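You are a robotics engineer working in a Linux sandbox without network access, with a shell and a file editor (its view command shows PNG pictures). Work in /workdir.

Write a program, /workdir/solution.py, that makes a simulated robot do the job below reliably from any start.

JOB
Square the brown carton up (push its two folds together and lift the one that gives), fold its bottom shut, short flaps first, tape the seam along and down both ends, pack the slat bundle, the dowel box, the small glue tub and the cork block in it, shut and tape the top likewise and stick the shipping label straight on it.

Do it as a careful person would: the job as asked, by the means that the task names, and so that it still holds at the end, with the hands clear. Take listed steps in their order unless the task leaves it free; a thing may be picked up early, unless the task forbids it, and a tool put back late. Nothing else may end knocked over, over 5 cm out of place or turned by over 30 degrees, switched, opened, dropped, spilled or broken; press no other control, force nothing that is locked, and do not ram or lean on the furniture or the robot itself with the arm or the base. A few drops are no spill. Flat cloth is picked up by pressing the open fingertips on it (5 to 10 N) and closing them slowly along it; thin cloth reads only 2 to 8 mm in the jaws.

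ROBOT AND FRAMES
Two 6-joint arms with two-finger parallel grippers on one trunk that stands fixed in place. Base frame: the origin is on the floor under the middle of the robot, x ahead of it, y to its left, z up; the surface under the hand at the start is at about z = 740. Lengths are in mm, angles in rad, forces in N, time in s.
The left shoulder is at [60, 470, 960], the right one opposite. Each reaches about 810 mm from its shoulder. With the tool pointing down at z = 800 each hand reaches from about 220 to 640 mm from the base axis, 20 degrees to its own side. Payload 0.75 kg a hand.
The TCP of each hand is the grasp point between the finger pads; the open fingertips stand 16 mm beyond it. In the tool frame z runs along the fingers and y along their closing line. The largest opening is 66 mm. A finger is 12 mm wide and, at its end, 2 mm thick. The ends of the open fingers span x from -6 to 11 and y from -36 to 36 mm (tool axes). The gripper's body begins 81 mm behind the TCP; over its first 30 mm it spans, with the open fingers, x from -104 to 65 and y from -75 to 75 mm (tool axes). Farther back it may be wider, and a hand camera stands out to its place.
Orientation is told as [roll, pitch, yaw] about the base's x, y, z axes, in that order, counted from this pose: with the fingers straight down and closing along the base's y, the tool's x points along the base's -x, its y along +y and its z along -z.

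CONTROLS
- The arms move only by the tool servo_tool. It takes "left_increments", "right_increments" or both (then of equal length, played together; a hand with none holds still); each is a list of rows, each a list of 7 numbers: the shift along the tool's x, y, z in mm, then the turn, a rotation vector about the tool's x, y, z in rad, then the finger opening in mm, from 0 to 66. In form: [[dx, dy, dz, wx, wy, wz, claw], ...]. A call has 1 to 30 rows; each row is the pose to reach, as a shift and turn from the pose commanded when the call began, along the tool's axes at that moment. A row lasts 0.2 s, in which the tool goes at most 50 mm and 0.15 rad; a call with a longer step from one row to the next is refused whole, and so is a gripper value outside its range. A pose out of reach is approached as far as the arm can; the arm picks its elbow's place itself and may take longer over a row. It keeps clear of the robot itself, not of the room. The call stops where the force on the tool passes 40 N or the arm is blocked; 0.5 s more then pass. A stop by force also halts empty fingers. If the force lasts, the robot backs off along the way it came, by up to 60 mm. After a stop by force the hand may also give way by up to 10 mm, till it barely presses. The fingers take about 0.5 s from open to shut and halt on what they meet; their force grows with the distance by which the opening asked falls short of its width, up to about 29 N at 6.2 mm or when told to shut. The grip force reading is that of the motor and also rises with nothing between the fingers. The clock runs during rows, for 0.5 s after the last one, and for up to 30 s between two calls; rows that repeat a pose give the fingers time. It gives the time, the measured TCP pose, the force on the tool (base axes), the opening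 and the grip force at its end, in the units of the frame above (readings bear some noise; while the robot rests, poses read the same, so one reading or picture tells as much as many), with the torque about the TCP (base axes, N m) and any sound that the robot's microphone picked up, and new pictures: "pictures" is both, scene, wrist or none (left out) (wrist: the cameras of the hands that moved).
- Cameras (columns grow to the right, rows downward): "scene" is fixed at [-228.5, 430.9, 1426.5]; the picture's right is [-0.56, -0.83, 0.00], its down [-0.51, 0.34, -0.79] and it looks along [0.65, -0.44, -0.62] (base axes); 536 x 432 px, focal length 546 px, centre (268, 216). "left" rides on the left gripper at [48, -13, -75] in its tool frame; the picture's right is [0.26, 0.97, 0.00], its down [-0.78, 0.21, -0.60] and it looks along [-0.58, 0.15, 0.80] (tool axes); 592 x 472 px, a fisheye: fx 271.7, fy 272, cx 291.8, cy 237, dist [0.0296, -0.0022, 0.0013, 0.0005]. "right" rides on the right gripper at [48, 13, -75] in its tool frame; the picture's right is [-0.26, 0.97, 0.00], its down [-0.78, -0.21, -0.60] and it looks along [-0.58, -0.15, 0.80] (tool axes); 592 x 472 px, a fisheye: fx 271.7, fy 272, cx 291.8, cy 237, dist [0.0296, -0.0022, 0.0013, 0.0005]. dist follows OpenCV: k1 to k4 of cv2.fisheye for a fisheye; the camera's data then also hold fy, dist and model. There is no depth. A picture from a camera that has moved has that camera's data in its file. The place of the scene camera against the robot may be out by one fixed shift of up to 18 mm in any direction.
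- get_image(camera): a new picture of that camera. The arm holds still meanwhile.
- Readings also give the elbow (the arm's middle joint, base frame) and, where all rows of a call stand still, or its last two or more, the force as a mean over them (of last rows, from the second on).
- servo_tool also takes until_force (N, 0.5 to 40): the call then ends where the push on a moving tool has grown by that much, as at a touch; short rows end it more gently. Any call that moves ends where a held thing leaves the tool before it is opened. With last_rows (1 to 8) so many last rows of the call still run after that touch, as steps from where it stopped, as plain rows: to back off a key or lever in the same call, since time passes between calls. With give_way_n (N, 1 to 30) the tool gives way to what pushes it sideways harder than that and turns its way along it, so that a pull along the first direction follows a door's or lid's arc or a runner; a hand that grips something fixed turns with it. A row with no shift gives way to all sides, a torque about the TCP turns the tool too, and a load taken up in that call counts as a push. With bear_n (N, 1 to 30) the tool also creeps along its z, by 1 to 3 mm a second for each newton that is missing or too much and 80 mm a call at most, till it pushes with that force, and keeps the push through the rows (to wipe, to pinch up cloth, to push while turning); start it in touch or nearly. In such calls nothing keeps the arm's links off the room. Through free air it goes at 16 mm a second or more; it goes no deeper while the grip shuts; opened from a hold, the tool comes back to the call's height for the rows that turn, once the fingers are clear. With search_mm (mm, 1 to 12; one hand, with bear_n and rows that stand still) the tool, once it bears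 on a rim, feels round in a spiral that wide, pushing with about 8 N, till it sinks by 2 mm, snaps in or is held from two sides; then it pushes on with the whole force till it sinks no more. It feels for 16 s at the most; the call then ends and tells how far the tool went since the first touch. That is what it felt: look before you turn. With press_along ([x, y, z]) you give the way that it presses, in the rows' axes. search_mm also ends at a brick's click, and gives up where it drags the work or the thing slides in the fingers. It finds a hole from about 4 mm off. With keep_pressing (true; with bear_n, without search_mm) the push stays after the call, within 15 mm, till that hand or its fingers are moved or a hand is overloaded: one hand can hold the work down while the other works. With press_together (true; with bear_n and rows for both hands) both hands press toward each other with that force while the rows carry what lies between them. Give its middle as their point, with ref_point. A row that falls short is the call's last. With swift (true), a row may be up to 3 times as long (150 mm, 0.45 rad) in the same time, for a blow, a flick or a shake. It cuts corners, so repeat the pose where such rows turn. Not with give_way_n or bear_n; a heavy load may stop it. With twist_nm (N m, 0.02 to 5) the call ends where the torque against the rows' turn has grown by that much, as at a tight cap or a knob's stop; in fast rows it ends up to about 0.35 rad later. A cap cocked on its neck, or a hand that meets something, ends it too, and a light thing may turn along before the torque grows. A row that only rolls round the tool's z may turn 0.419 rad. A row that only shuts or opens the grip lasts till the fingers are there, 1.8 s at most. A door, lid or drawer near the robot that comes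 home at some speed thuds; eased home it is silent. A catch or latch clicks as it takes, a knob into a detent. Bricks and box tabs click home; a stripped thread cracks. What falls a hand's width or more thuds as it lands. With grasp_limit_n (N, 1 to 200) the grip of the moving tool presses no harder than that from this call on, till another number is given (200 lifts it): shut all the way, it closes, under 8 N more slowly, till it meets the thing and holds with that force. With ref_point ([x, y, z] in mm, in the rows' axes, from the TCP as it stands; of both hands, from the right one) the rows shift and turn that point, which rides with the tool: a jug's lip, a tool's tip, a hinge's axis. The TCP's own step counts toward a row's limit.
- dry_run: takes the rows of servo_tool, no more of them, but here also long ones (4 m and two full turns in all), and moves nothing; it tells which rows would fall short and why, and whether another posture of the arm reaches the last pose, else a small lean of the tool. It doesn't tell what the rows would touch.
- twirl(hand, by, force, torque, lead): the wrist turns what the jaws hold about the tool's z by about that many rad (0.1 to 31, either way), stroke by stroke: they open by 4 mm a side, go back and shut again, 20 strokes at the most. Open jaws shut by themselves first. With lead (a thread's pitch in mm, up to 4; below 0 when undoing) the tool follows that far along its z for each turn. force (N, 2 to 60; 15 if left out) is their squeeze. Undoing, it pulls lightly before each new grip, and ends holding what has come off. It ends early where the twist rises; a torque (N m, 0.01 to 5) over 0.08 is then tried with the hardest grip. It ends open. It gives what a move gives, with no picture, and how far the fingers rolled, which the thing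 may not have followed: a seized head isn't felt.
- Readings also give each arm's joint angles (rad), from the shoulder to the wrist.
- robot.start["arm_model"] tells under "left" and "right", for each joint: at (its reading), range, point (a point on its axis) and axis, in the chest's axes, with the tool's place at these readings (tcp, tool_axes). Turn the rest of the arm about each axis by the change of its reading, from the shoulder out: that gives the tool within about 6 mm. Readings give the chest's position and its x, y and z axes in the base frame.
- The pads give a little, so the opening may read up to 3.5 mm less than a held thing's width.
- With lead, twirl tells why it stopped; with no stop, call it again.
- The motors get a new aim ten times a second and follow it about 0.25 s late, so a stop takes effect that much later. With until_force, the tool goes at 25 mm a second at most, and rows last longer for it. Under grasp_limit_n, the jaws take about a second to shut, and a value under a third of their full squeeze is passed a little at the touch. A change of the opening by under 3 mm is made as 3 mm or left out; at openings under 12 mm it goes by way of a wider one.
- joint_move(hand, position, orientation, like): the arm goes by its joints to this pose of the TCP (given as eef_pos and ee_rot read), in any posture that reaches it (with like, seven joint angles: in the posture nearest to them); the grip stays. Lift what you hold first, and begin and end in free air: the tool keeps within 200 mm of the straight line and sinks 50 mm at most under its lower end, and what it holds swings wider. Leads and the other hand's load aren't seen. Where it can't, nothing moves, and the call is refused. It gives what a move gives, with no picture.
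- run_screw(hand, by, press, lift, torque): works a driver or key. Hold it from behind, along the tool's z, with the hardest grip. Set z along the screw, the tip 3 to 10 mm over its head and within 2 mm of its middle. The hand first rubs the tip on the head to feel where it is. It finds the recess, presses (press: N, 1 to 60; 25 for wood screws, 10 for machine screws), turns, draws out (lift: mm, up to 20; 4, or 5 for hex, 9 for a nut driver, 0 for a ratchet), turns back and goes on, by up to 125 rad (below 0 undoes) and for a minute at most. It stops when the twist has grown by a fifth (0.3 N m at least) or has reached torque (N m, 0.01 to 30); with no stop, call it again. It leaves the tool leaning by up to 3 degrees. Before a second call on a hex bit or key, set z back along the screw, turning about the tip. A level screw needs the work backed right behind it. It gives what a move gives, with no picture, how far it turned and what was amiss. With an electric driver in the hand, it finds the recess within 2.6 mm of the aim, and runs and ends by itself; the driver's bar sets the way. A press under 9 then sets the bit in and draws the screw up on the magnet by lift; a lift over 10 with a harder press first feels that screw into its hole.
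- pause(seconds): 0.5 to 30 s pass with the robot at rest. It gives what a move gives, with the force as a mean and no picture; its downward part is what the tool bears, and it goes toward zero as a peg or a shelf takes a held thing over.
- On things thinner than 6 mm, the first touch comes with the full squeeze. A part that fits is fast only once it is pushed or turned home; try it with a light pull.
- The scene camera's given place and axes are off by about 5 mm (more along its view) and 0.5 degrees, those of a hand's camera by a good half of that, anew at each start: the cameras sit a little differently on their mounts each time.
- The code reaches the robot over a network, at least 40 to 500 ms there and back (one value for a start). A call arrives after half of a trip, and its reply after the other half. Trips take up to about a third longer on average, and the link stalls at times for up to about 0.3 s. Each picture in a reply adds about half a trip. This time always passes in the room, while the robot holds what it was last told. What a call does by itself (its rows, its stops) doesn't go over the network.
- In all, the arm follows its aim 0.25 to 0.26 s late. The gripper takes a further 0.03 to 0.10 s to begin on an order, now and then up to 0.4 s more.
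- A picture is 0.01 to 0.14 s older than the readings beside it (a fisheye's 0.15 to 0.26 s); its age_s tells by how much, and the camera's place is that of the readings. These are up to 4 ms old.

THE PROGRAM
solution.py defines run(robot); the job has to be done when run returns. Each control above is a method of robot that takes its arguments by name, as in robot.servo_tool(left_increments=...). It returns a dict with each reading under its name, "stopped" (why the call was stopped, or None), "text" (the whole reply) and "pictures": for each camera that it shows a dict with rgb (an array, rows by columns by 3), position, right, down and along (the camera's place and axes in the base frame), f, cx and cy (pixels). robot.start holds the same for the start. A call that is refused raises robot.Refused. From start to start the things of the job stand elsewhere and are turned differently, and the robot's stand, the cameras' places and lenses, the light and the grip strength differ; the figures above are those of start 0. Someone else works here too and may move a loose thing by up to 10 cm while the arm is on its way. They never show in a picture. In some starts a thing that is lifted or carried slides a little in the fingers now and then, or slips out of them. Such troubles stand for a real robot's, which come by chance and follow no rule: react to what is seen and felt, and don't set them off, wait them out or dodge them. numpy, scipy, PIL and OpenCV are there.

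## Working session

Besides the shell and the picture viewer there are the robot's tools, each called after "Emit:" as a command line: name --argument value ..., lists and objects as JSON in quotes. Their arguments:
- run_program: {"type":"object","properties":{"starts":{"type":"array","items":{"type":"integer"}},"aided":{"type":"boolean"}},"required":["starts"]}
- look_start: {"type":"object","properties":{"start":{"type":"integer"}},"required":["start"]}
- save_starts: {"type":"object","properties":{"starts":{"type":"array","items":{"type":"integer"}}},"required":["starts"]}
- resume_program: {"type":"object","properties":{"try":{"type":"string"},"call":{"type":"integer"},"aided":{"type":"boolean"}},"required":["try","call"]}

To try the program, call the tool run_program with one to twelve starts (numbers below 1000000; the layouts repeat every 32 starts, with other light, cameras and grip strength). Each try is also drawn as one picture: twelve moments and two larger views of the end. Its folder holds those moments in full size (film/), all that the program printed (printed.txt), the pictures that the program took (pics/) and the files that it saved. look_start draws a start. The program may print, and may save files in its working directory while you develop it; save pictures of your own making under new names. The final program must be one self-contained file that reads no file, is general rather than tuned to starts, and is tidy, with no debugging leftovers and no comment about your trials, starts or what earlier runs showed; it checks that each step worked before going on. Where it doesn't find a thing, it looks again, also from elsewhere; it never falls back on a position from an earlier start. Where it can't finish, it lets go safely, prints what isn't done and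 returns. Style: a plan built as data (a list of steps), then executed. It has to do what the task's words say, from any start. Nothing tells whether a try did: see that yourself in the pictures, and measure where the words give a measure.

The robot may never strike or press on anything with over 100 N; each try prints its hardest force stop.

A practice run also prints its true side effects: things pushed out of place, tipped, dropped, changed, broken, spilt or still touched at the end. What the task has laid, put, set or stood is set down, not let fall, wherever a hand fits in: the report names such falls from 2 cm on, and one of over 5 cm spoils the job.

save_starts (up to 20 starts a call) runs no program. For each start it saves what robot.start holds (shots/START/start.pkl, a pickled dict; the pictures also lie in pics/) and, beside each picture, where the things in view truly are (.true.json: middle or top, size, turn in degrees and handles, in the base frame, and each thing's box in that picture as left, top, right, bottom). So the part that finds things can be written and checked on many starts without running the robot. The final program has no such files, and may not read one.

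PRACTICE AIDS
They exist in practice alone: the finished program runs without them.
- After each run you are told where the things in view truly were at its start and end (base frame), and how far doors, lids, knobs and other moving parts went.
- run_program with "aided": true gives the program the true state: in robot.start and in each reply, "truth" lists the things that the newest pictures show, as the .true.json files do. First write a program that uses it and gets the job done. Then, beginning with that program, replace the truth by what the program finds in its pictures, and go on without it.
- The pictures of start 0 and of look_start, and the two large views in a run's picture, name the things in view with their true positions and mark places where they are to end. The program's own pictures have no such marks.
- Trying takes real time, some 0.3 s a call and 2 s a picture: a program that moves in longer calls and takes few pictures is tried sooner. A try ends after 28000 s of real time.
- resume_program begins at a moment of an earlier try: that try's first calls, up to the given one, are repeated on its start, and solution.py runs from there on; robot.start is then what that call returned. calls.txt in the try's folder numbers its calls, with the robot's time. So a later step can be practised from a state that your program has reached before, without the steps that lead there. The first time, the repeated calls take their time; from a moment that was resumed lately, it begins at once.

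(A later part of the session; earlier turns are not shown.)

Emit:
run_program --starts '[164,171,172,174,184,161,162,163,178,185,186,187]' --aided true

```text
start 164: the simulator could not run this start; take another

start 171: the program ran to its end; ended at 1537 s after 764 calls; force stops 0; side effects: none; picture: runs/100_start171/film.png
truly, at the start (base frame, mm): brown carton middle [483.0, 25.0, 742.0], turned -90.0 degrees; slat bundle middle [356.0, 212.0, 755.0], turned 102.0 degrees; brown carton inside top [443.0, 25.0, 818.0], turned -90.0 degrees; dowel box middle [557.0, 235.0, 757.0], turned -69.0 degrees; small glue tub middle [613.0, 369.0, 757.0], turned -81.0 degrees; cork block middle [678.0, 191.0, 754.0], turned 74.0 degrees; shipping label middle [543.0, -495.0, 815.0], turned -90.0 degrees; brown carton left bottom flap middle [403.0, 60.0, 748.0], turned to 0.0 degrees (shut 90.0, open 0.0); brown carton left wall middle [483.0, 60.0, 748.0], turned to 2.0 degrees (shut 90.0, open 0.0); brown carton front bottom flap middle [399.0, 25.0, 742.0], turned to 0.0 degrees (shut 90.0, open 0.0); brown carton back bottom flap middle [399.0, -125.0, 751.0], turned to 0.0 degrees (shut 90.0, open 0.0); brown carton right bottom flap middle [403.0, -160.0, 744.0], turned to -0.0 degrees (shut 90.0, open 0.0); brown carton left top flap middle [563.0, 60.0, 748.0], turned to 0.0 degrees (shut 90.0, open 0.0); brown carton back wall middle [483.0, -125.0, 751.0], turned to 178.0 degrees (shut 90.0, open 0.0); brown carton right wall middle [483.0, -160.0, 744.0], turned to 2.0 degrees (shut 90.0, open 0.0); brown carton front top flap middle [567.0, 25.0, 742.0], turned to 0.0 degrees (shut 90.0, open 0.0)
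truly, at the end (base frame, mm): brown carton middle [367.0, -138.0, 787.0], turned 145.0 degrees; shipping label middle [392.0, -101.0, 835.0], turned 54.0 degrees; red tape gun middle [517.0, -348.0, 769.0], turned -1.0 degrees; label feeder middle [569.0, -495.0, 777.0], turned -90.0 degrees; brown carton front top flap middle [389.0, -107.0, 833.0], turned to 90.1 degrees (shut 90.0, open 0.0); brown carton left top flap middle [468.0, -117.0, 829.0], turned to 89.8 degrees (shut 90.0, open 0.0); brown carton left wall middle [500.0, -138.0, 787.0], turned to 87.4 degrees (shut 90.0, open 0.0); brown carton back top flap middle [428.0, -40.0, 833.0], turned to 90.1 degrees (shut 90.0, open 0.0); brown carton right top flap middle [349.0, -30.0, 829.0], turned to 89.8 degrees (shut 90.0, open 0.0)
truly, parts that move: brown carton left bottom flap turns from 90 (shut) to 0 (open) degrees: 0 at the start, 0 to 93.9 on the way, 89.7 at the end; brown carton left wall turns from 90 (shut) to 0 (open) degrees: 2 at the start, 2 to 135 on the way, 87.4 at the end; brown carton front bottom flap turns from 90 (shut) to 0 (open) degrees: 0 at the start, -1.5 to 90.3 on the way, 90 at the end; brown carton back bottom flap turns from 90 (shut) to 0 (open) degrees: 0 at the start, -6.9 to 90.3 on the way, 90 at the end; brown carton right bottom flap turns from 90 (shut) to 0 (open) degrees: -0 at the start, -0 to 94.9 on the way, 89.7 at the end; brown carton left top flap turns from 90 (shut) to 0 (open) degrees: 0 at the start, 0 to 98.1 on the way, 89.8 at the end; brown carton back wall turns from 90 (shut) to 0 (open) degrees: 178 at the start, 45 to 178 on the way, 92.6 at the end; brown carton right wall turns from 90 (shut) to 0 (open) degrees: 2 at the start, 2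 to 135 on the way, 87.4 at the end

start 172: the simulator could not run this start; take another

start 174: the program ran to its end; ended at 1959 s after 775 calls; force stops 0; side effects: none; picture: runs/100_start174/film.png
truly, at the start (base frame, mm): brown carton middle [451.0, 176.0, 742.0], turned -93.0 degrees; slat bundle middle [652.0, 448.0, 755.0], turned -98.0 degrees; brown carton inside top [412.0, 178.0, 818.0], turned -93.0 degrees; dowel box middle [559.0, 525.0, 757.0], turned -79.0 degrees; small glue tub middle [511.0, 415.0, 757.0], turned -160.0 degrees; cork block middle [653.0, 209.0, 754.0], turned -118.0 degrees; shipping label middle [543.0, -395.0, 815.0], turned -90.0 degrees; brown carton back bottom flap middle [360.0, 31.0, 751.0], turned to 0.0 degrees (shut 90.0, open 0.0); brown carton back wall middle [444.0, 26.0, 751.0], turned to 178.0 degrees (shut 90.0, open 0.0); brown carton front bottom flap middle [368.0, 180.0, 742.0], turned to 0.0 degrees (shut 90.0, open 0.0); brown carton left bottom flap middle [373.0, 215.0, 748.0], turned to 0.0 degrees (shut 90.0, open 0.0); brown carton back top flap middle [528.0, 22.0, 751.0], turned to 0.0 degrees (shut 90.0, open 0.0); brown carton left wall middle [453.0, 211.0, 748.0], turned to 2.0 degrees (shut 90.0, open 0.0); brown carton front top flap middle [535.0, 172.0, 742.0], turned to 0.0 degrees (shut 90.0, open 0.0); brown carton left top flap middle [533.0, 207.0, 748.0], turned to 0.0 degrees (shut 90.0, open 0.0); red tape gun middle [512.0, -241.0, 769.0], turned 10.0 degrees
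truly, at the end (base frame, mm): brown carton middle [443.0, -34.0, 787.0], turned 146.0 degrees; shipping label middle [461.0, 5.0, 835.0], turned 58.0 degrees; label feeder middle [569.0, -395.0, 777.0], turned -90.0 degrees; red tape gun middle [517.0, -244.0, 769.0], turned 8.0 degrees; brown carton right top flap middle [422.0, 74.0, 829.0], turned to 89.7 degrees (shut 90.0, open 0.0); brown carton right wall middle [390.0, 94.0, 787.0], turned to 87.4 degrees (shut 90.0, open 0.0); brown carton back top flap middle [501.0, 66.0, 833.0], turned to 89.9 degrees (shut 90.0, open 0.0); brown carton back wall middle [523.0, 98.0, 787.0], turned to 92.6 degrees (shut 90.0, open 0.0)
truly, parts that move: brown carton back bottom flap turns from 90 (shut) to 0 (open) degrees: 0 at the start, -4.3 to 90.3 on the way, 90 at the end; brown carton back wall turns from 90 (shut) to 0 (open) degrees: 178 at the start, 45 to 178 on the way, 92.6 at the end; brown carton front bottom flap turns from 90 (shut) to 0 (open) degrees: 0 at the start, -1.5 to 90.3 on the way, 90 at the end; brown carton left bottom flap turns from 90 (shut) to 0 (open) degrees: 0 at the start, 0 to 96.6 on the way, 89.7 at the end; brown carton back top flap turns from 90 (shut) to 0 (open) degrees: 0 at the start, -3.3 to 90.3 on the way, 89.9 at the end; brown carton left wall turns from 90 (shut) to 0 (open) degrees: 2 at the start, 2 to 135 on the way, 87.4 at the end; brown carton front top flap turns from 90 (shut) to 0 (open) degrees: 0 at the start, 0 to 90.3 on the way, 90 at the end; brown carton left top flap turns from 90 (shut) to 0 (open) degrees: 0 at the start, 0 to 98.6 on the way, 89.7 at the end

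start 184: the program ran to its end; ended at 1767 s after 783 calls; force stops 0; side effects: none; picture: runs/100_start184/film.png
truly, at the start (base frame, mm): brown carton middle [433.0, 25.0, 742.0], turned -90.0 degrees; slat bundle middle [621.0, 138.0, 755.0], turned 64.0 degrees; brown carton inside top [393.0, 25.0, 818.0], turned -90.0 degrees; dowel box middle [471.0, 353.0, 757.0], turned 27.0 degrees; small glue tub middle [347.0, 415.0, 757.0], turned 179.0 degrees; cork block middle [629.0, 287.0, 754.0], turned -11.0 degrees; shipping label middle [493.0, -495.0, 815.0], turned -90.0 degrees; brown carton back bottom flap middle [349.0, -125.0, 751.0], turned to 0.0 degrees (shut 90.0, open 0.0); brown carton back wall middle [433.0, -125.0, 751.0], turned to 178.0 degrees (shut 90.0, open 0.0); brown carton front bottom flap middle [349.0, 25.0, 742.0], turned to 0.0 degrees (shut 90.0, open 0.0); brown carton left bottom flap middle [353.0, 60.0, 748.0], turned to 0.0 degrees (shut 90.0, open 0.0); brown carton back top flap middle [517.0, -125.0, 751.0], turned to 0.0 degrees (shut 90.0, open 0.0); brown carton left wall middle [433.0, 60.0, 748.0], turned to 2.0 degrees (shut 90.0, open 0.0); brown carton front top flap middle [517.0, 25.0, 742.0], turned to 0.0 degrees (shut 90.0, open 0.0); brown carton left top flap middle [513.0, 60.0, 748.0], turned to 0.0 degrees (shut 90.0, open 0.0); red tape gun middle [462.0, -341.0, 769.0], turned 10.0 degrees
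truly, at the end (base frame, mm): brown carton middle [358.0, -124.0, 787.0], turned 145.0 degrees; shipping label middle [381.0, -92.0, 835.0], turned 55.0 degrees; red tape gun middle [467.0, -347.0, 769.0], turned -1.0 degrees; label feeder middle [519.0, -495.0, 777.0], turned -90.0 degrees; brown carton front top flap middle [380.0, -93.0, 833.0], turned to 90.1 degrees (shut 90.0, open 0.0); brown carton left top flap middle [459.0, -103.0, 829.0], turned to 89.8 degrees (shut 90.0, open 0.0); brown carton left wall middle [491.0, -123.0, 787.0], turned to 87.4 degrees (shut 90.0, open 0.0); brown carton back top flap middle [419.0, -26.0, 833.0], turned to 90.0 degrees (shut 90.0, open 0.0); brown carton right top flap middle [340.0, -16.0, 829.0], turned to 89.8 degrees (shut 90.0, open 0.0)
truly, parts that move: brown carton back bottom flap turns from 90 (shut) to 0 (open) degrees: 0 at the start, -6.9 to 90.3 on the way, 90 at the end; brown carton back wall turns from 90 (shut) to 0 (open) degrees: 178 at the start, 45 to 178 on the way, 92.6 at the end; brown carton front bottom flap turns from 90 (shut) to 0 (open) degrees: 0 at the start, -1.5 to 90.3 on the way, 90 at the end; brown carton left bottom flap turns from 90 (shut) to 0 (open) degrees: 0 at the start, 0 to 97.5 on the way, 89.7 at the end; brown carton back top flap turns from 90 (shut) to 0 (open) degrees: 0 at the start, -4.3 to 90.3 on the way, 90 at the end; brown carton left wall turns from 90 (shut) to 0 (open) degrees: 2 at the start, 2 to 135 on the way, 87.4 at the end; brown carton front top flap turns from 90 (shut) to 0 (open) degrees: 0 at the start, -1 to 90.3 on the way, 90.1 at the end; brown carton left top flap turns from 90 (shut) to 0 (open) degrees: 0 at the start, 0 to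 96.3 on the way, 89.8 at the end

start 161: the program ran to its end; ended at 1684 s after 814 calls; force stops 0; side effects: none; picture: runs/100_start161/film.png
truly, at the start (base frame, mm): brown carton middle [426.0, 124.0, 742.0], turned -58.0 degrees; slat bundle middle [515.0, 337.0, 755.0], turned -40.0 degrees; brown carton inside top [392.0, 103.0, 818.0], turned -58.0 degrees; dowel box middle [382.0, 453.0, 757.0], turned 111.0 degrees; small glue tub middle [750.0, 412.0, 757.0], turned 111.0 degrees; cork block middle [675.0, 230.0, 754.0], turned 29.0 degrees; shipping label middle [642.0, -399.0, 815.0], turned -91.0 degrees; brown carton back bottom flap middle [435.0, -48.0, 751.0], turned to 0.0 degrees (shut 90.0, open 0.0); brown carton front bottom flap middle [355.0, 79.0, 742.0], turned to 0.0 degrees (shut 90.0, open 0.0); brown carton back wall middle [506.0, -3.0, 751.0], turned to 178.0 degrees (shut 90.0, open 0.0); brown carton left bottom flap middle [339.0, 111.0, 748.0], turned to 0.0 degrees (shut 90.0, open 0.0); red tape gun middle [483.0, -215.0, 769.0], turned 15.0 degrees; brown carton left wall middle [407.0, 154.0, 748.0], turned to 2.0 degrees (shut 90.0, open 0.0); brown carton left top flap middle [475.0, 196.0, 748.0], turned to 0.0 degrees (shut 90.0, open 0.0); brown carton back top flap middle [577.0, 42.0, 751.0], turned to 0.0 degrees (shut 90.0, open 0.0); brown carton front top flap middle [497.0, 169.0, 742.0], turned to 0.0 degrees (shut 90.0, open 0.0)
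truly, at the end (base frame, mm): brown carton middle [436.0, -26.0, 787.0], turned 147.0 degrees; brown carton inside top [478.0, 39.0, 748.0], turned 147.0 degrees; shipping label middle [461.0, 9.0, 835.0], turned 53.0 degrees; red tape gun middle [485.0, -216.0, 769.0], turned 11.0 degrees; label feeder middle [668.0, -399.0, 777.0], turned -91.0 degrees; brown carton right top flap middle [414.0, 82.0, 829.0], turned to 89.7 degrees (shut 90.0, open 0.0); brown carton right wall middle [382.0, 101.0, 787.0], turned to 87.5 degrees (shut 90.0, open 0.0); brown carton back top flap middle [494.0, 75.0, 833.0], turned to 89.9 degrees (shut 90.0, open 0.0); brown carton back wall middle [515.0, 107.0, 787.0], turned to 92.5 degrees (shut 90.0, open 0.0)
truly, parts that move: brown carton back bottom flap turns from 90 (shut) to 0 (open) degrees: 0 at the start, -6.1 to 90.3 on the way, 90 at the end; brown carton front bottom flap turns from 90 (shut) to 0 (open) degrees: 0 at the start, -1.5 to 90.3 on the way, 90 at the end; brown carton back wall turns from 90 (shut) to 0 (open) degrees: 178 at the start, 45 to 178 on the way, 92.5 at the end; brown carton left bottom flap turns from 90 (shut) to 0 (open) degrees: 0 at the start, 0 to 95.1 on the way, 89.7 at the end; brown carton left wall turns from 90 (shut) to 0 (open) degrees: 2 at the start, 2 to 135 on the way, 87.5 at the end; brown carton left top flap turns from 90 (shut) to 0 (open) degrees: 0 at the start, 0 to 97.7 on the way, 89.7 at the end; brown carton back top flap turns from 90 (shut) to 0 (open) degrees: 0 at the start, -3.5 to 90.3 on the way, 89.9 at the end; brown carton front top flap turns from 90 (shut) to 0 (open) degrees: 0 at the start, -0.8 to 90.3 on the way, 90 at the end

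start 162: the program ran to its end; ended at 1676 s after 819 calls; force stops 0; side effects: none; picture: runs/100_start162/film.png
truly, at the start (base frame, mm): brown carton middle [406.0, 92.0, 742.0], turned -104.0 degrees; slat bundle middle [395.0, 321.0, 755.0], turned -42.0 degrees; brown carton inside top [367.0, 101.0, 818.0], turned -104.0 degrees; dowel box middle [339.0, 501.0, 757.0], turned 130.0 degrees; small glue tub middle [599.0, 430.0, 757.0], turned 166.0 degrees; cork block middle [546.0, 237.0, 754.0], turned 172.0 degrees; shipping label middle [396.0, -437.0, 815.0], turned -116.0 degrees; brown carton back bottom flap middle [289.0, -34.0, 751.0], turned to 0.0 degrees (shut 90.0, open 0.0); brown carton back wall middle [370.0, -54.0, 751.0], turned to 178.0 degrees (shut 90.0, open 0.0); brown carton front bottom flap middle [324.0, 112.0, 742.0], turned to 0.0 degrees (shut 90.0, open 0.0); brown carton left bottom flap middle [336.0, 145.0, 748.0], turned to 0.0 degrees (shut 90.0, open 0.0); brown carton back top flap middle [452.0, -74.0, 751.0], turned to 0.0 degrees (shut 90.0, open 0.0); brown carton left wall middle [414.0, 126.0, 748.0], turned to 2.0 degrees (shut 90.0, open 0.0); brown carton front top flap middle [487.0, 72.0, 742.0], turned to 0.0 degrees (shut 90.0, open 0.0); brown carton left top flap middle [492.0, 107.0, 748.0], turned to 0.0 degrees (shut 90.0, open 0.0); red tape gun middle [518.0, -211.0, 769.0], turned 19.0 degrees
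truly, at the end (base frame, mm): brown carton middle [423.0, -22.0, 787.0], turned 146.0 degrees; brown carton inside top [466.0, 42.0, 748.0], turned 146.0 degrees; shipping label middle [453.0, 7.0, 835.0], turned -123.0 degrees; label feeder middle [419.0, -448.0, 777.0], turned -116.0 degrees; red tape gun middle [520.0, -215.0, 769.0], turned 11.0 degrees; brown carton right top flap middle [403.0, 85.0, 829.0], turned to 89.8 degrees (shut 90.0, open 0.0); brown carton right wall middle [371.0, 105.0, 787.0], turned to 88.4 degrees (shut 90.0, open 0.0); brown carton back top flap middle [484.0, 77.0, 833.0], turned to 90.1 degrees (shut 90.0, open 0.0); brown carton back wall middle [505.0, 108.0, 787.0], turned to 91.6 degrees (shut 90.0, open 0.0)
truly, parts that move: brown carton back bottom flap turns from 90 (shut) to 0 (open) degrees: 0 at the start, -5.7 to 90.3 on the way, 90 at the end; brown carton back wall turns from 90 (shut) to 0 (open) degrees: 178 at the start, 45 to 178 on the way, 91.6 at the end; brown carton front bottom flap turns from 90 (shut) to 0 (open) degrees: 0 at the start, -1.5 to 90.3 on the way, 90 at the end; brown carton left bottom flap turns from 90 (shut) to 0 (open) degrees: 0 at the start, 0 to 92.2 on the way, 89.7 at the end; brown carton back top flap turns from 90 (shut) to 0 (open) degrees: 0 at the start, -4.2 to 90.3 on the way, 90.1 at the end; brown carton left wall turns from 90 (shut) to 0 (open) degrees: 2 at the start, 2 to 135 on the way, 88.4 at the end; brown carton front top flap turns from 90 (shut) to 0 (open) degrees: 0 at the start, 0 to 90.3 on the way, 90.1 at the end; brown carton left top flap turns from 90 (shut) to 0 (open) degrees: 0 at the start, 0 to 99.2 on the way, 89.8 at the end

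start 163: the program ran to its end; ended at 1533 s after 746 calls; force stops 0; side effects: none; picture: runs/100_start163/film.png
truly, at the start (base frame, mm): brown carton middle [429.0, 84.0, 742.0], turned -116.0 degrees; slat bundle middle [366.0, 324.0, 755.0], turned -133.0 degrees; brown carton inside top [393.0, 101.0, 818.0], turned -116.0 degrees; dowel box middle [344.0, 459.0, 757.0], turned -177.0 degrees; small glue tub middle [578.0, 335.0, 757.0], turned 95.0 degrees; cork block middle [446.0, 533.0, 754.0], turned 179.0 degrees; shipping label middle [393.0, -426.0, 815.0], turned -65.0 degrees; label feeder middle [416.0, -415.0, 777.0], turned -65.0 degrees; brown carton left bottom flap middle [372.0, 150.0, 748.0], turned to 0.0 degrees (shut 90.0, open 0.0); brown carton front bottom flap middle [353.0, 120.0, 742.0], turned to 0.0 degrees (shut 90.0, open 0.0); brown carton left wall middle [444.0, 115.0, 748.0], turned to 2.0 degrees (shut 90.0, open 0.0); red tape gun middle [460.0, -231.0, 769.0], turned -1.0 degrees; brown carton left top flap middle [516.0, 81.0, 748.0], turned to 0.0 degrees (shut 90.0, open 0.0); brown carton back bottom flap middle [288.0, -15.0, 751.0], turned to 0.0 degrees (shut 90.0, open 0.0); brown carton front top flap middle [504.0, 47.0, 742.0], turned to 0.0 degrees (shut 90.0, open 0.0)
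truly, at the end (base frame, mm): brown carton middle [427.0, -22.0, 787.0], turned 147.0 degrees; brown carton inside top [469.0, 42.0, 748.0], turned 147.0 degrees; shipping label middle [446.0, 16.0, 835.0], turned -124.0 degrees; label feeder middle [416.0, -416.0, 777.0], turned -65.0 degrees; red tape gun middle [461.0, -232.0, 769.0], turned 0.0 degrees; brown carton right top flap middle [405.0, 84.0, 829.0], turned to 89.8 degrees (shut 90.0, open 0.0); brown carton right wall middle [373.0, 104.0, 787.0], turned to 88.0 degrees (shut 90.0, open 0.0); brown carton back top flap middle [486.0, 77.0, 833.0], turned to 90.1 degrees (shut 90.0, open 0.0); brown carton back wall middle [506.0, 110.0, 787.0], turned to 92.0 degrees (shut 90.0, open 0.0)
truly, parts that move: brown carton left bottom flap turns from 90 (shut) to 0 (open) degrees: 0 at the start, 0 to 93 on the way, 89.7 at the end; brown carton front bottom flap turns from 90 (shut) to 0 (open) degrees: 0 at the start, -1.5 to 90.3 on the way, 90 at the end; brown carton left wall turns from 90 (shut) to 0 (open) degrees: 2 at the start, 2 to 135 on the way, 88 at the end; brown carton left top flap turns from 90 (shut) to 0 (open) degrees: 0 at the start, 0 to 97.5 on the way, 89.8 at the end; brown carton back bottom flap turns from 90 (shut) to 0 (open) degrees: 0 at the start, -6.6 to 90.3 on the way, 90 at the end; brown carton front top flap turns from 90 (shut) to 0 (open) degrees: 0 at the start, -0.3 to 90.3 on the way, 90.1 at the end; brown carton back top flap turns from 90 (shut) to 0 (open) degrees: 0 at the start, -4.4 to 90.3 on the way, 90.1 at the end; brown carton back wall turns from 90 (shut) to 0 (open) degrees: 178 at the start, 45 to 178 on the way, 92 at the end

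start 178: the program ran to its end; ended at 2088 s after 831 calls; force stops 0; side effects: none; picture: runs/100_start178/film.png
truly, at the start (base frame, mm): slat bundle middle [427.0, 387.0, 755.0], turned 166.0 degrees; brown carton inside top [429.0, 208.0, 818.0], turned -106.0 degrees; dowel box middle [373.0, 518.0, 757.0], turned -90.0 degrees; small glue tub middle [509.0, 478.0, 757.0], turned -71.0 degrees; cork block middle [554.0, 576.0, 754.0], turned -11.0 degrees; shipping label middle [489.0, -360.0, 815.0], turned -89.0 degrees; brown carton back bottom flap middle [346.0, 76.0, 751.0], turned to 0.0 degrees (shut 90.0, open 0.0); brown carton back wall middle [427.0, 53.0, 751.0], turned to 178.0 degrees (shut 90.0, open 0.0); brown carton left bottom flap middle [400.0, 253.0, 748.0], turned to 0.0 degrees (shut 90.0, open 0.0); brown carton front bottom flap middle [387.0, 220.0, 742.0], turned to 0.0 degrees (shut 90.0, open 0.0); brown carton back top flap middle [508.0, 30.0, 751.0], turned to 0.0 degrees (shut 90.0, open 0.0); brown carton left wall middle [477.0, 231.0, 748.0], turned to 2.0 degrees (shut 90.0, open 0.0); brown carton front top flap middle [548.0, 175.0, 742.0], turned to 0.0 degrees (shut 90.0, open 0.0); brown carton left top flap middle [554.0, 209.0, 748.0], turned to 0.0 degrees (shut 90.0, open 0.0); red tape gun middle [542.0, -156.0, 769.0], turned 0.0 degrees
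truly, at the end (base frame, mm): brown carton middle [440.0, -30.0, 787.0], turned 147.0 degrees; brown carton inside top [482.0, 34.0, 748.0], turned 147.0 degrees; shipping label middle [470.0, 1.0, 835.0], turned -122.0 degrees; label feeder middle [515.0, -359.0, 777.0], turned -89.0 degrees; brown carton right top flap middle [419.0, 77.0, 829.0], turned to 89.7 degrees (shut 90.0, open 0.0); brown carton right wall middle [387.0, 97.0, 787.0], turned to 88.0 degrees (shut 90.0, open 0.0); brown carton back top flap middle [499.0, 69.0, 833.0], turned to 90.0 degrees (shut 90.0, open 0.0); brown carton back wall middle [521.0, 101.0, 787.0], turned to 92.0 degrees (shut 90.0, open 0.0); red tape gun middle [545.0, -153.0, 769.0], turned 2.0 degrees
truly, parts that move: brown carton back bottom flap turns from 90 (shut) to 0 (open) degrees: 0 at the start, -5.9 to 90.3 on the way, 90 at the end; brown carton back wall turns from 90 (shut) to 0 (open) degrees: 178 at the start, 45 to 178 on the way, 92 at the end; brown carton left bottom flap turns from 90 (shut) to 0 (open) degrees: 0 at the start, 0 to 91.2 on the way, 89.7 at the end; brown carton front bottom flap turns from 90 (shut) to 0 (open) degrees: 0 at the start, -1.5 to 90.3 on the way, 90 at the end; brown carton back top flap turns from 90 (shut) to 0 (open) degrees: 0 at the start, -3.6 to 90.3 on the way, 90 at the end; brown carton left wall turns from 90 (shut) to 0 (open) degrees: 2 at the start, 2 to 135 on the way, 88 at the end; brown carton front top flap turns from 90 (shut) to 0 (open) degrees: 0 at the start, -0.2 to 90.3 on the way, 90.1 at the end; brown carton left top flap turns from 90 (shut) to 0 (open) degrees: 0 at the start, 0 to 97.8 on the way, 89.7 at the end

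start 185: the simulator could not run this start; take another

start 186: the program ran to its end; ended at 1831 s after 877 calls; force stops 0; side effects: none; picture: runs/100_start186/film.png
truly, at the start (base frame, mm): brown carton middle [369.0, 65.0, 742.0], turned -71.0 degrees; slat bundle middle [505.0, 263.0, 755.0], turned 155.0 degrees; brown carton inside top [332.0, 53.0, 818.0], turned -71.0 degrees; dowel box middle [337.0, 395.0, 757.0], turned -89.0 degrees; small glue tub middle [505.0, 418.0, 757.0], turned -152.0 degrees; cork block middle [550.0, 101.0, 754.0], turned 87.0 degrees; shipping label middle [542.0, -469.0, 815.0], turned -90.0 degrees; brown carton back bottom flap middle [338.0, -104.0, 751.0], turned to 0.0 degrees (shut 90.0, open 0.0); brown carton back wall middle [418.0, -76.0, 751.0], turned to 178.0 degrees (shut 90.0, open 0.0); brown carton front bottom flap middle [290.0, 38.0, 742.0], turned to 0.0 degrees (shut 90.0, open 0.0); brown carton left bottom flap middle [282.0, 73.0, 748.0], turned to 0.0 degrees (shut 90.0, open 0.0); brown carton back top flap middle [497.0, -49.0, 751.0], turned to 0.0 degrees (shut 90.0, open 0.0); brown carton left wall middle [358.0, 99.0, 748.0], turned to 2.0 degrees (shut 90.0, open 0.0); brown carton front top flap middle [448.0, 93.0, 742.0], turned to 0.0 degrees (shut 90.0, open 0.0); brown carton left top flap middle [433.0, 125.0, 748.0], turned to 0.0 degrees (shut 90.0, open 0.0); red tape gun middle [408.0, -280.0, 769.0], turned 11.0 degrees
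truly, at the end (base frame, mm): brown carton middle [431.0, -22.0, 787.0], turned 147.0 degrees; brown carton inside top [473.0, 42.0, 748.0], turned 147.0 degrees; shipping label middle [455.0, 15.0, 835.0], turned -124.0 degrees; red tape gun middle [413.0, -281.0, 769.0], turned 12.0 degrees; label feeder middle [568.0, -469.0, 777.0], turned -90.0 degrees; brown carton right top flap middle [409.0, 86.0, 829.0], turned to 89.8 degrees (shut 90.0, open 0.0); brown carton right wall middle [376.0, 105.0, 787.0], turned to 87.4 degrees (shut 90.0, open 0.0); brown carton back top flap middle [488.0, 78.0, 833.0], turned to 90.1 degrees (shut 90.0, open 0.0); brown carton back wall middle [509.0, 110.0, 787.0], turned to 92.6 degrees (shut 90.0, open 0.0)
truly, parts that move: brown carton back bottom flap turns from 90 (shut) to 0 (open) degrees: 0 at the start, -5.2 to 90.3 on the way, 90 at the end; brown carton back wall turns from 90 (shut) to 0 (open) degrees: 178 at the start, 45 to 178 on the way, 92.6 at the end; brown carton front bottom flap turns from 90 (shut) to 0 (open) degrees: 0 at the start, -1.5 to 90.3 on the way, 90 at the end; brown carton left bottom flap turns from 90 (shut) to 0 (open) degrees: 0 at the start, 0 to 95.2 on the way, 89.7 at the end; brown carton back top flap turns from 90 (shut) to 0 (open) degrees: 0 at the start, -3.8 to 90.3 on the way, 90.1 at the end; brown carton left wall turns from 90 (shut) to 0 (open) degrees: 2 at the start, 2 to 135 on the way, 87.4 at the end; brown carton front top flap turns from 90 (shut) to 0 (open) degrees: 0 at the start, -0.4 to 90.3 on the way, 90.1 at the end; brown carton left top flap turns from 90 (shut) to 0 (open) degrees: 0 at the start, 0 to 97.8 on the way, 89.8 at the end

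start 187: the program ran to its end; ended at 1934 s after 964 calls; force stops 0; side effects: none; picture: runs/100_start187/film.png
truly, at the start (base frame, mm): brown carton middle [410.0, 186.0, 742.0], turned -84.0 degrees; slat bundle middle [669.0, 221.0, 755.0], turned -89.0 degrees; brown carton inside top [371.0, 182.0, 818.0], turned -84.0 degrees; dowel box middle [424.0, 431.0, 757.0], turned -9.0 degrees; small glue tub middle [698.0, 361.0, 757.0], turned -44.0 degrees; cork block middle [596.0, 365.0, 754.0], turned -59.0 degrees; shipping label middle [545.0, -418.0, 815.0], turned -120.0 degrees; brown carton back bottom flap middle [342.0, 28.0, 751.0], turned to 0.0 degrees (shut 90.0, open 0.0); brown carton back wall middle [426.0, 37.0, 751.0], turned to 178.0 degrees (shut 90.0, open 0.0); brown carton left wall middle [406.0, 221.0, 748.0], turned to 2.0 degrees (shut 90.0, open 0.0); brown carton left top flap middle [486.0, 229.0, 748.0], turned to 0.0 degrees (shut 90.0, open 0.0); brown carton left bottom flap middle [327.0, 213.0, 748.0], turned to 0.0 degrees (shut 90.0, open 0.0); brown carton front bottom flap middle [327.0, 177.0, 742.0], turned to 0.0 degrees (shut 90.0, open 0.0); brown carton front top flap middle [493.0, 195.0, 742.0], turned to 0.0 degrees (shut 90.0, open 0.0); brown carton back top flap middle [509.0, 46.0, 751.0], turned to 0.0 degrees (shut 90.0, open 0.0); red tape gun middle [499.0, -170.0, 769.0], turned 4.0 degrees
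truly, at the end (base frame, mm): brown carton middle [437.0, -34.0, 787.0], turned 146.0 degrees; brown carton inside top [480.0, 30.0, 748.0], turned 146.0 degrees; shipping label middle [469.0, -5.0, 835.0], turned -122.0 degrees; label feeder middle [567.0, -431.0, 777.0], turned -120.0 degrees; red tape gun middle [499.0, -172.0, 769.0], turned 4.0 degrees; brown carton right top flap middle [417.0, 73.0, 829.0], turned to 89.7 degrees (shut 90.0, open 0.0); brown carton right wall middle [385.0, 93.0, 787.0], turned to 88.1 degrees (shut 90.0, open 0.0); brown carton back top flap middle [497.0, 65.0, 833.0], turned to 89.9 degrees (shut 90.0, open 0.0); brown carton back wall middle [519.0, 97.0, 787.0], turned to 91.9 degrees (shut 90.0, open 0.0)
truly, parts that move: brown carton back bottom flap turns from 90 (shut) to 0 (open) degrees: 0 at the start, -6 to 90.3 on the way, 90 at the end; brown carton back wall turns from 90 (shut) to 0 (open) degrees: 178 at the start, 45 to 178 on the way, 91.9 at the end; brown carton left wall turns from 90 (shut) to 0 (open) degrees: 2 at the start, 2 to 135 on the way, 88.1 at the end; brown carton left top flap turns from 90 (shut) to 0 (open) degrees: 0 at the start, 0 to 98.2 on the way, 89.7 at the end; brown carton left bottom flap turns from 90 (shut) to 0 (open) degrees: 0 at the start, 0 to 92.1 on the way, 89.7 at the end; brown carton front bottom flap turns from 90 (shut) to 0 (open) degrees: 0 at the start, -1.5 to 90.3 on the way, 90 at the end; brown carton front top flap turns from 90 (shut) to 0 (open) degrees: 0 at the start, 0 to 90.3 on the way, 89.9 at the end; brown carton back top flap turns from 90 (shut) to 0 (open) degrees: 0 at the start, -2.7 to 90.3 on the way, 89.9 at the end
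```

```bash
cd /workdir; for d in runs/098_start142 runs/098_start146 runs/100_start164 runs/100_start172 runs/100_start185; do echo "== $d $(ls $d | wc -l) files, $(ls $d/pics | wc -l) pics, $(du -sm $d | cut -f1) MB; first $(stat -c %y $d/solution.py | cut -c12-19) last $(stat -c %y $d/out.txt | cut -c12-19)"; tail -4 $d/out.txt | cut -c1-200; cat $d/printed.txt | tail -5; done; for d in runs/100_*; do echo $d $(stat -c %y $d/solution.py | cut -c12-19) $(stat -c %y $d/out.txt | cut -c12-19); done; free -m; df -h /workdir | tail -1; nproc
```

```text
== runs/098_start142 24 files, 480 pics, 323 MB; first 19:19:05 last 19:41:57
  C#505 190 0.73 401 -61 789 y-39 c93 [32 88 15 95] e2.0
  C#510 163 0.70 402 -61 789 y-39 c93 [33 90 90 90] e1.5
CK 8.4 fold_front_flap call 511 t=944
  pick 18.2 l0
== runs/098_start146 19 files, 410 pics, 230 MB; first 19:18:54 last 19:42:09
  pick 4.3 l0
  G#467 tub 23 0.64 d 2 0 0 r [ 0.3  1.  -0. ] w53.6 true 0 -1 2
  down 1 2 -1 | 1 -1 0
  P tub True -44 -34 6 yaw -25 tilt 0
== runs/100_start164 24 files, 470 pics, 312 MB; first 21:07:42 last 21:31:50
  C#530 228 0.67 394 -66 787 y-39 c92 [-1 100 21 75] e1.5
  C#536 30 0.57 393 -66 787 y-39 c93 [32 80 20 92] TRUE 396 -66 787 y-39 c92 [32 88 19 91] 90 90 90 90 a1
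  pick 19.4 r1
  ! 537 stopped in row 1 (left hand): the held thing left the tool
== runs/100_start172 24 files, 464 pics, 322 MB; first 21:07:37 last 21:31:41
  C#509 180 0.74 409 -67 789 y-36 c92 [32 88 16 89] e2.0
  C#514 166 0.73 409 -67 788 y-37 c93 [33 90 92 90] e1.3
CK 8.5 fold_front_flap call 515 t=996
  pick 19.0 l0
== runs/100_start185 30 files, 582 pics, 418 MB; first 21:07:13 last 21:54:08
  feeder [18.] [18.]
CK 9.1 take_label call 663 t=1384
  pick 20.0 l0
  pick 11.5 r1
runs/100_start161 21:06:43 22:05:23
runs/100_start162 21:07:14 22:05:15
runs/100_start163 21:07:47 22:02:22
runs/100_start164 21:07:42 21:31:50
runs/100_start171 21:07:11 22:02:45
runs/100_start172 21:07:37 21:31:41
runs/100_start174 21:06:46 22:08:50
runs/100_start178 21:07:15 22:10:31
runs/100_start184 21:06:46 22:05:41
runs/100_start185 21:07:13 21:54:08
runs/100_start186 21:06:45 22:06:25
runs/100_start187 21:07:40 22:10:39
               total        used        free      shared  buff/cache   available
Mem:            3984         291        3757          13         121        3693
Swap:              0           0           0
/dev/vda        252G   39G   43G  48% /
2
```

```bash
cd /workdir && SKIP=s,G,grip,gr,down,touch,contact,R,in,L,spot,feeder,C python3 f.py 100 | sed 's/<[a-z_]* [0-9]*>; //g' | cut -c1-1300
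```

```text
==100_start161
! 186 row 11 left hand: the held thing left the tool; tape 28 33 79 77 78 80 77 72 73 96 94; P slat True -44 0 -28 yaw -90 tilt 0; P dowel True 46 -24 -26 yaw 90 tilt 0; P tub True -46 -35 4 yaw 39 tilt 0; P cork True 45 -25 4 yaw -87 tilt 0; tape 27 28 79 76 75 76 77 74 73 89 86; label 0.33 7 4 -3 -4 1 -7; P label True 9 -35 47 yaw 86 tilt 0; label 0.72 0 5 -1 0 2 -5; ALL DONE 283

==100_start162
tape 27 28 80 77 77 76 76 72 77 79 75; pick -1.1 l0; pick -1.2 l0; P slat True -42 0 -28 yaw 91 tilt 0; P dowel True 43 -25 -25 yaw 90 tilt 0; P tub True -44 -33 6 yaw -179 tilt 0; ! 465 row 6 left hand: the held thing left the tool; P cork True 44 -25 6 yaw 90 tilt 0; tape 47 48 78 77 76 78 75 74 74 65 58; label 0.55 -3 -9 0 -5 -10 -2; label 0.54 0 1 0 -4 -10 -1; P label True 13 -36 47 yaw -89 tilt 0; label 0.76 3 11 0 1 1 1; ALL DONE 255

==100_start163
tape 40 44 88 84 84 83 82 82 81 101 100; P slat True -43 -1 -28 yaw -89 tilt 0; P dowel True 46 -25 -26 yaw -90 tilt 0; P tub True -42 -37 5 yaw 117 tilt 0; P cork True 43 -24 5 yaw -91 tilt 0; ! 504 row 30 left hand: the held thing left the tool; tape 58 55 85 82 82 83 82 80 80 99 88; label 0.41 0 -14 0 -6 -13 -2; P label True 1 -35 48 yaw -91 tilt 0; label 0.75 1 -2 0 0 1 -1; ALL DONE 229

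==100_start164
! 165 row 10 left hand: the held thing left the tool; tape 29 31 73 71 72 74 73 77 76 100 98; pick -0.6 l0; P slat True -44 1 -26 yaw -90 tilt 0; P dowel True 45 -25 -24 yaw -90 tilt 0; P tub True -46 -32 6 yaw -175 tilt 0; drag cork 100 18.2; P cork True 43 -25 6 yaw -90 tilt 0; ! 537 row 1 left hand: the held thing left the tool

==100_start171
tape 39 43 71 70 70 68 65 61 52 74 74; ! 329 right hand out of reach, approached as far as the arm can: row 3 row 3: the arm would meet the robot's body; short by 13.0 mm and 0.0 rad; REFUSED 334 joint_move it found no way there; nothing moved 0.87 0.63 0 2.3 2.93 1.28 1.09; pick -1.4 l0; pick -1.4 l0; P slat True -45 0 -28 yaw 90 tilt 0; P dowel True 42 -24 -25 yaw -89 tilt 0; P tub True -45 -35 7 yaw -89 tilt 0; drag cork 100 11.2; P cork True 43 -24 6 yaw 89 tilt 0; tape 23 24 68 70 69 68 70 75 81 70 62; label 0.38 3 -2 -2 -4 3 -3; P label True 5 -32 47 yaw 89 tilt 0; label 0.83 -1 2 1 0 0 0; ALL DONE 252

==100_start172
! 128 row 1 left hand: the held thing left the tool; tape 39 43 77 77 78 78 79 71 58 100 97; drag slat 100 4.9; P slat True -43 0 -27 yaw 90 tilt 0; P dowel True 40 -22 -25 yaw -90 tilt 0; P tub True -44 -33 4 yaw -129 tilt 0; P cork True 45 -25 5 yaw -90 tilt 0; ! 498 row 1 left hand: the held thing left the tool; <fold_front_flap 515>

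==100_start174
tape 40 45 89 85 83 81 82 79 80 118 105; pick -0.7 l0; pick -0.7 l0; P slat True -42 0 -27 yaw -91 tilt 0; P dowel True 43 -22 -26 yaw -89 tilt 0; P tub True -44 -32 4 yaw -82 tilt 0; drag cork 100 18.8; P cork True 45 -23 5 yaw 90 tilt 0; tape 49 49 86 84 83 84 80 81 76 105 99; label 0.46 2 -1 -6 -6 9 -2; label 0.46 0 -2 -7 -6 10 0; P label True 1 -35 46 yaw 92 tilt 0; label 0.74 0 -2 0 1 1 2; ALL DONE 244

==100_start178
! 199 row 1 left hand: the held thing left the tool; ! 237 row 7 right hand: the held thing left the tool; tape 52 52 77 76 76 79 78 73 67 86 103; pick -0.5 l0; P slat True -44 1 -26 yaw 89 tilt 0; P dowel True 43 -21 -25 yaw -89 tilt 0; P tub True -43 -34 6 yaw -26 tilt 0; P cork True 43 -23 6 yaw -89 tilt 0; ! 580 row 9 left hand: the held thing left the tool; tape 32 32 73 74 75 77 76 76 78 77 73; label 0.44 3 -9 2 -6 -9 -3; label 0.39 0 -1 1 -6 -11 -1; P label True 12 -35 48 yaw -89 tilt 0; label 0.77 1 10 1 0 1 2; ALL DONE 283

==100_start184
! 169 row 1 left hand: the held thing left the tool; tape 41 49 73 74 76 75 74 69 59 87 85; drag slat 100 14.8; pick -0.6 l0; P slat True -45 3 -28 yaw -90 tilt 0; P dowel True 42 -26 -25 yaw 90 tilt 0; P tub True -46 -36 5 yaw -101 tilt 0; P cork True 41 -26 5 yaw -90 tilt 0; tape 57 57 77 75 76 76 74 74 75 54 53; label 0.43 6 -1 -6 -11 3 -2; label 0.44 2 1 -3 -10 2 0; P label True 7 -39 47 yaw 90 tilt 0; label 0.72 4 4 0 1 2 0; ALL DONE 258

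==100_start185
tape 33 36 76 76 74 72 70 70 72 87 100; pick -0.6 l0; P slat True -45 1 -27 yaw -91 tilt 0; P dowel True 39 -24 -25 yaw -90 tilt 0; P tub True -43 -35 6 yaw 55 tilt 0; P cork True 43 -24 6 yaw -90 tilt 0; ! 515 row 14 left hand: the held thing left the tool; tape 31 29 76 70 73 73 72 70 70 61 57; <take_label 663>

==100_start186
tape 40 58 75 74 76 77 76 72 66 70 70; pick -0.7 l0; pick -1.1 l0; P slat True -42 0 -28 yaw 92 tilt 0; P dowel True 43 -24 -26 yaw -89 tilt 0; P tub True -44 -36 4 yaw -76 tilt 0; P cork True 44 -25 4 yaw 89 tilt 0; tape 62 78 74 74 75 77 75 72 66 63 62; label 0.62 2 1 -11 -5 -16 -2; P label True 5 -33 46 yaw -91 tilt 0; label 0.8 -1 3 2 0 1 0; ALL DONE 253

==100_start187
tape 37 43 84 84 84 82 82 81 80 98 93; P slat True -42 1 -27 yaw -92 tilt 0; P dowel True 40 -23 -25 yaw 90 tilt 0; P tub True -41 -36 5 yaw -93 tilt 0; P cork True 43 -25 6 yaw -89 tilt 0; ! 581 row 30 left hand: the held thing left the tool; Trying to shut and tape the top: the right hand cannot reach 169 108 937..; tape 47 48 82 81 81 80 80 80 78 0 53; tape 44 51 84 82 81 79 79 79 77 1 49; tape 33 36 81 80 80 80 79 80 80 0 56; tape 45 48 83 82 80 80 80 80 77 94 95; label 0.44 -3 -14 2 -8 -8 -1; label 0.44 0 0 2 -7 -10 0; P label True 15 -35 47 yaw -88 tilt 0; label 0.66 2 12 0 0 1 2; ALL DONE 289
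```

```bash
cd /workdir && (dmesg 2>/dev/null | grep -i -E "oom|killed" | tail -8); ls -la runs/100_start187/log.pkl; A=1 python3 f.py 100 187 | tr ';' '\n' | sed -n '/<cork/,/<check_tape/p' | cut -c1-170 | head -120
```

```text
-rw-r--r-- 1 agent agent 304716687 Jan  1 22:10 runs/100_start187/log.pkl
 <cork 521>
 pick 19.9 r2
 C#528 128 0.54 388 40 790 y-29 c93 0 0 0 1 e3.8
 C#534 86 0.54 394 -11 790 y-30 c92 0 -1 0 1 TRUE 397 -14 787 y-30 c92 0 0 0 0 90 90 90 90 a1
 C#541 130 0.56 405 -73 790 y-34 c92 0 -1 0 1 e2.9
 <slide_to_work 541>
 pick 6.2 l0 r1
 C#551 185 0.53 404 -74 789 y-33 c92 1 -1 -1 0 e1.8
 C#557 249 0.68 405 -72 788 y-32 c92 1 99 -1 53 e2.0
 <fold_short_flaps 557>
 pick 5.4 l0
 C#563 324 0.70 405 -72 788 y-32 c92 1 99 -1 52 e2.0
 C#569 135 0.66 404 -70 789 y-36 c92 2 98 39 96 e3.6
 C#573 306 0.73 409 -68 788 y-39 c92 1 100 16 74 e1.7
 <tuck_front_flap 573>
 pick 16.2 l0
 C#580 247 0.69 409 -68 788 y-39 c92 1 100 17 74 e1.5
 ! 581 row 30 left hand: the held thing left the tool
 C#588 153 0.68 409 -68 788 y-39 c92 33 87 17 92 e1.0
 pick 19.5 r1
 C#598 144 0.70 409 -69 787 y-40 c93 33 88 16 92 e1.4
 C#603 122 0.67 408 -68 787 y-40 c92 34 90 91 90 e1.6
 <fold_front_flap 604>
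 pick 20.0 l0
 C#610 184 0.66 407 -68 788 y-39 c92 17 90 91 90 e2.3
 C#616 245 0.73 408 -68 786 y-40 c93 91 90 90 90 e1.8
 <fold_back_flap 616>
 L#618 gun 69 0.84 623 -245 769 y-3 e -1 0 0 y2
 pick 7.2 r0
 L#624 gun 113 0.75 626 -243 770 y-4 e 2 2 1 y0
 L#628 gun 112 0.75 626 -244 769 y-5 e 1 1 0 y0
 gr gun 21.8 23.3 1.5 0.6 0.7
 pick 20.0 r0
 s 138 -8 -9 | -1 1 0 21.8
 C#641 231 0.77 407 -67 787 y-39 c91 91 90 90 90 e1.8
 G#643 gun 65 1.00 d -4 1 -18 r 0.1 16.2 0.9 w21.8 true -5 -1 -16
 s 138 -8 -9 | 0 0 3 21.8
 s 126 40 -9 -10 0 | -19 6 2 23.0 rsnap, rr
 s 138 40 -9 | 1 1 1 21.8
 s 134 72 0 | -1 1 1 21.8
 s 94 71 8 | 0 0 1 21.8
 C#651 214 0.76 406 -67 787 y-40 c92 91 90 90 90 e2.2
 G#653 gun 60 0.94 d -2 1 -17 r 0.4 16.4 0.5 w21.8 true -1 -1 -17
 s 94 71 8 | 0 -1 2 21.8
 s 28 59 10 0 -14 | 5 -1 2 21.8 rrr
 s 28 71 10 | -1 -1 1 21.8
 pick 19.5 l1
 C#663 151 0.67 407 -66 787 y-40 c92 90 90 91 90 e2.1
 s 28 71 10 | 1 1 1 21.8
 C#668 91 0.62 407 -67 787 y-40 c93 90 90 89 90 e1.5
 G#670 gun 62 0.97 d -2 1 -18 r -0.1 16.3 0.6 w21.8 true -1 -1 -17
 s 28 71 10 | 1 1 1 21.8
 s -106 59 12 0 -14 | 3 0 3 21.8 rrr r
 s -106 71 12 | 0 0 2 21.8
 s -134 68 45 | -1 -1 2 21.8
 Trying to shut and tape the top: the right hand cannot reach 169 108 937..
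 ! 682 heard: snap
 pick 20.0 l0
 C#692 1254 0.57 408 -67 788 y-39 c92 90 90 91 90 e1.0
 L#695 feeder 0 0.00 548 -417 815 y-122 e -3 -1 0 y-2
 <start_afresh 695>
 pick 10.0 r0
 G#700 gun 61 1.00 d 1 0 -19 r -0.2 16.2 -0.2 w21.8 true -3 -2 -17
 down -5 0 6 | 1 3 2
 L#707 gun 114 0.75 625 -240 769 y-4 e 2 0 0 y-0
 <put_back 707>
 pick 20.0 l0
 pick 19.9 r3
 C#717 201 0.54 408 -67 787 y-39 c91 90 90 90 90 e0.2
 tape 47 48 82 81 81 80 80 80 78 0 53
 pick 20.0 l0
 pick 19.1 r27
 C#725 191 0.54 408 -66 788 y-39 c91 90 90 90 90 e1.7
 tape 44 51 84 82 81 79 79 79 77 1 49
 pick 20.0 l0
 pick 20.0 r0
 C#735 219 0.63 408 -67 787 y-39 c92 91 90 91 90 e0.9
 tape 33 36 81 80 80 80 79 80 80 0 56
 <fold_back_flap 735>
 L#737 gun 77 0.78 623 -242 769 y-3 e 0 -1 0 y1
 pick 7.2 r0
 L#741 gun 110 0.74 625 -240 769 y-4 e 2 0 0 y-0
 L#745 gun 106 0.72 624 -240 770 y-4 e 1 0 1 y-0
 gr gun 21.8 22.6 2.4 -0 0.9
 pick 19.5 l1
 C#753 104 0.59 406 -67 787 y-39 c92 88 90 88 90 e2.1
 pick 20.0 r0
 s 138 -8 -9 | -2 0 0 21.8
 C#761 104 0.68 407 -67 787 y-39 c92 90 90 88 90 e1.7
 G#763 gun 70 1.00 d -3 0 -8 r -0.2 12.7 0.3 w21.8 true -4 -1 -7
 s 138 -8 -9 | 0 1 1 21.8
 s 126 40 -9 -10 0 | -18 7 -1 23.0 rsnap, rr
 s 138 40 -9 | 0 -1 1 21.8
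 s 134 72 0 | -1 0 -2 21.8
 s 94 71 8 | -2 1 -1 21.8
 C#771 102 0.65 407 -67 787 y-39 c92 91 90 88 90 e1.8
 G#773 gun 63 0.91 d -3 1 -8 r -0.1 13.6 0.5 w21.8 true -1 -1 -8
 s 94 71 8 | -1 -1 0 21.8
 s 28 59 10 0 -14 | 3 -2 3 21.8 rrr
 s 28 71 10 | -1 -1 2 21.8
 pick 19.5 l1
 C#785 124 0.62 406 -66 788 y-40 c92 89 90 90 90 e2.6
 s 28 71 10 | 0 1 2 21.8
 C#792 111 0.67 406 -66 787 y-40 c92 90 90 90 90 e2.5
 G#794 gun 65 0.97 d -3 1 -9 r -0 13.2 0.8 w21.8 true -2 -2 -9
 s 28 71 10 | 0 1 -1 21.8
 s -106 59 12 0 -14 | 5 2 4 21.8 rrr r
 s -106 71 12 | -1 2 -2 21.8
 s -134 68 45 | -1 1 -2 21.8
 s -138 42 67 | 0 -1 -2 21.8
 C#803 100 0.63 406 -67 787 y-40 c92 90 90 91 90 e2.8
 G#805 gun 70 0.84 d 2 1 -10 r 0.7 10.6 0.8 w21.8 true 0 -3 -7
 s -138 42 67 | 0 0 0 21.8
 s -126 0 67 8 0 | 13 8 0 23.0 rsnap, r
 s -138 0 67 | 0 2 0 22.7
 s -126 2 67 8 | 13 8 -1 22.7
 ! 811 heard: snap
 s -126 2 46 8 | 17 8 0 22.7 snap
 <tape_seam 814>
 pick 10.0 r0
```

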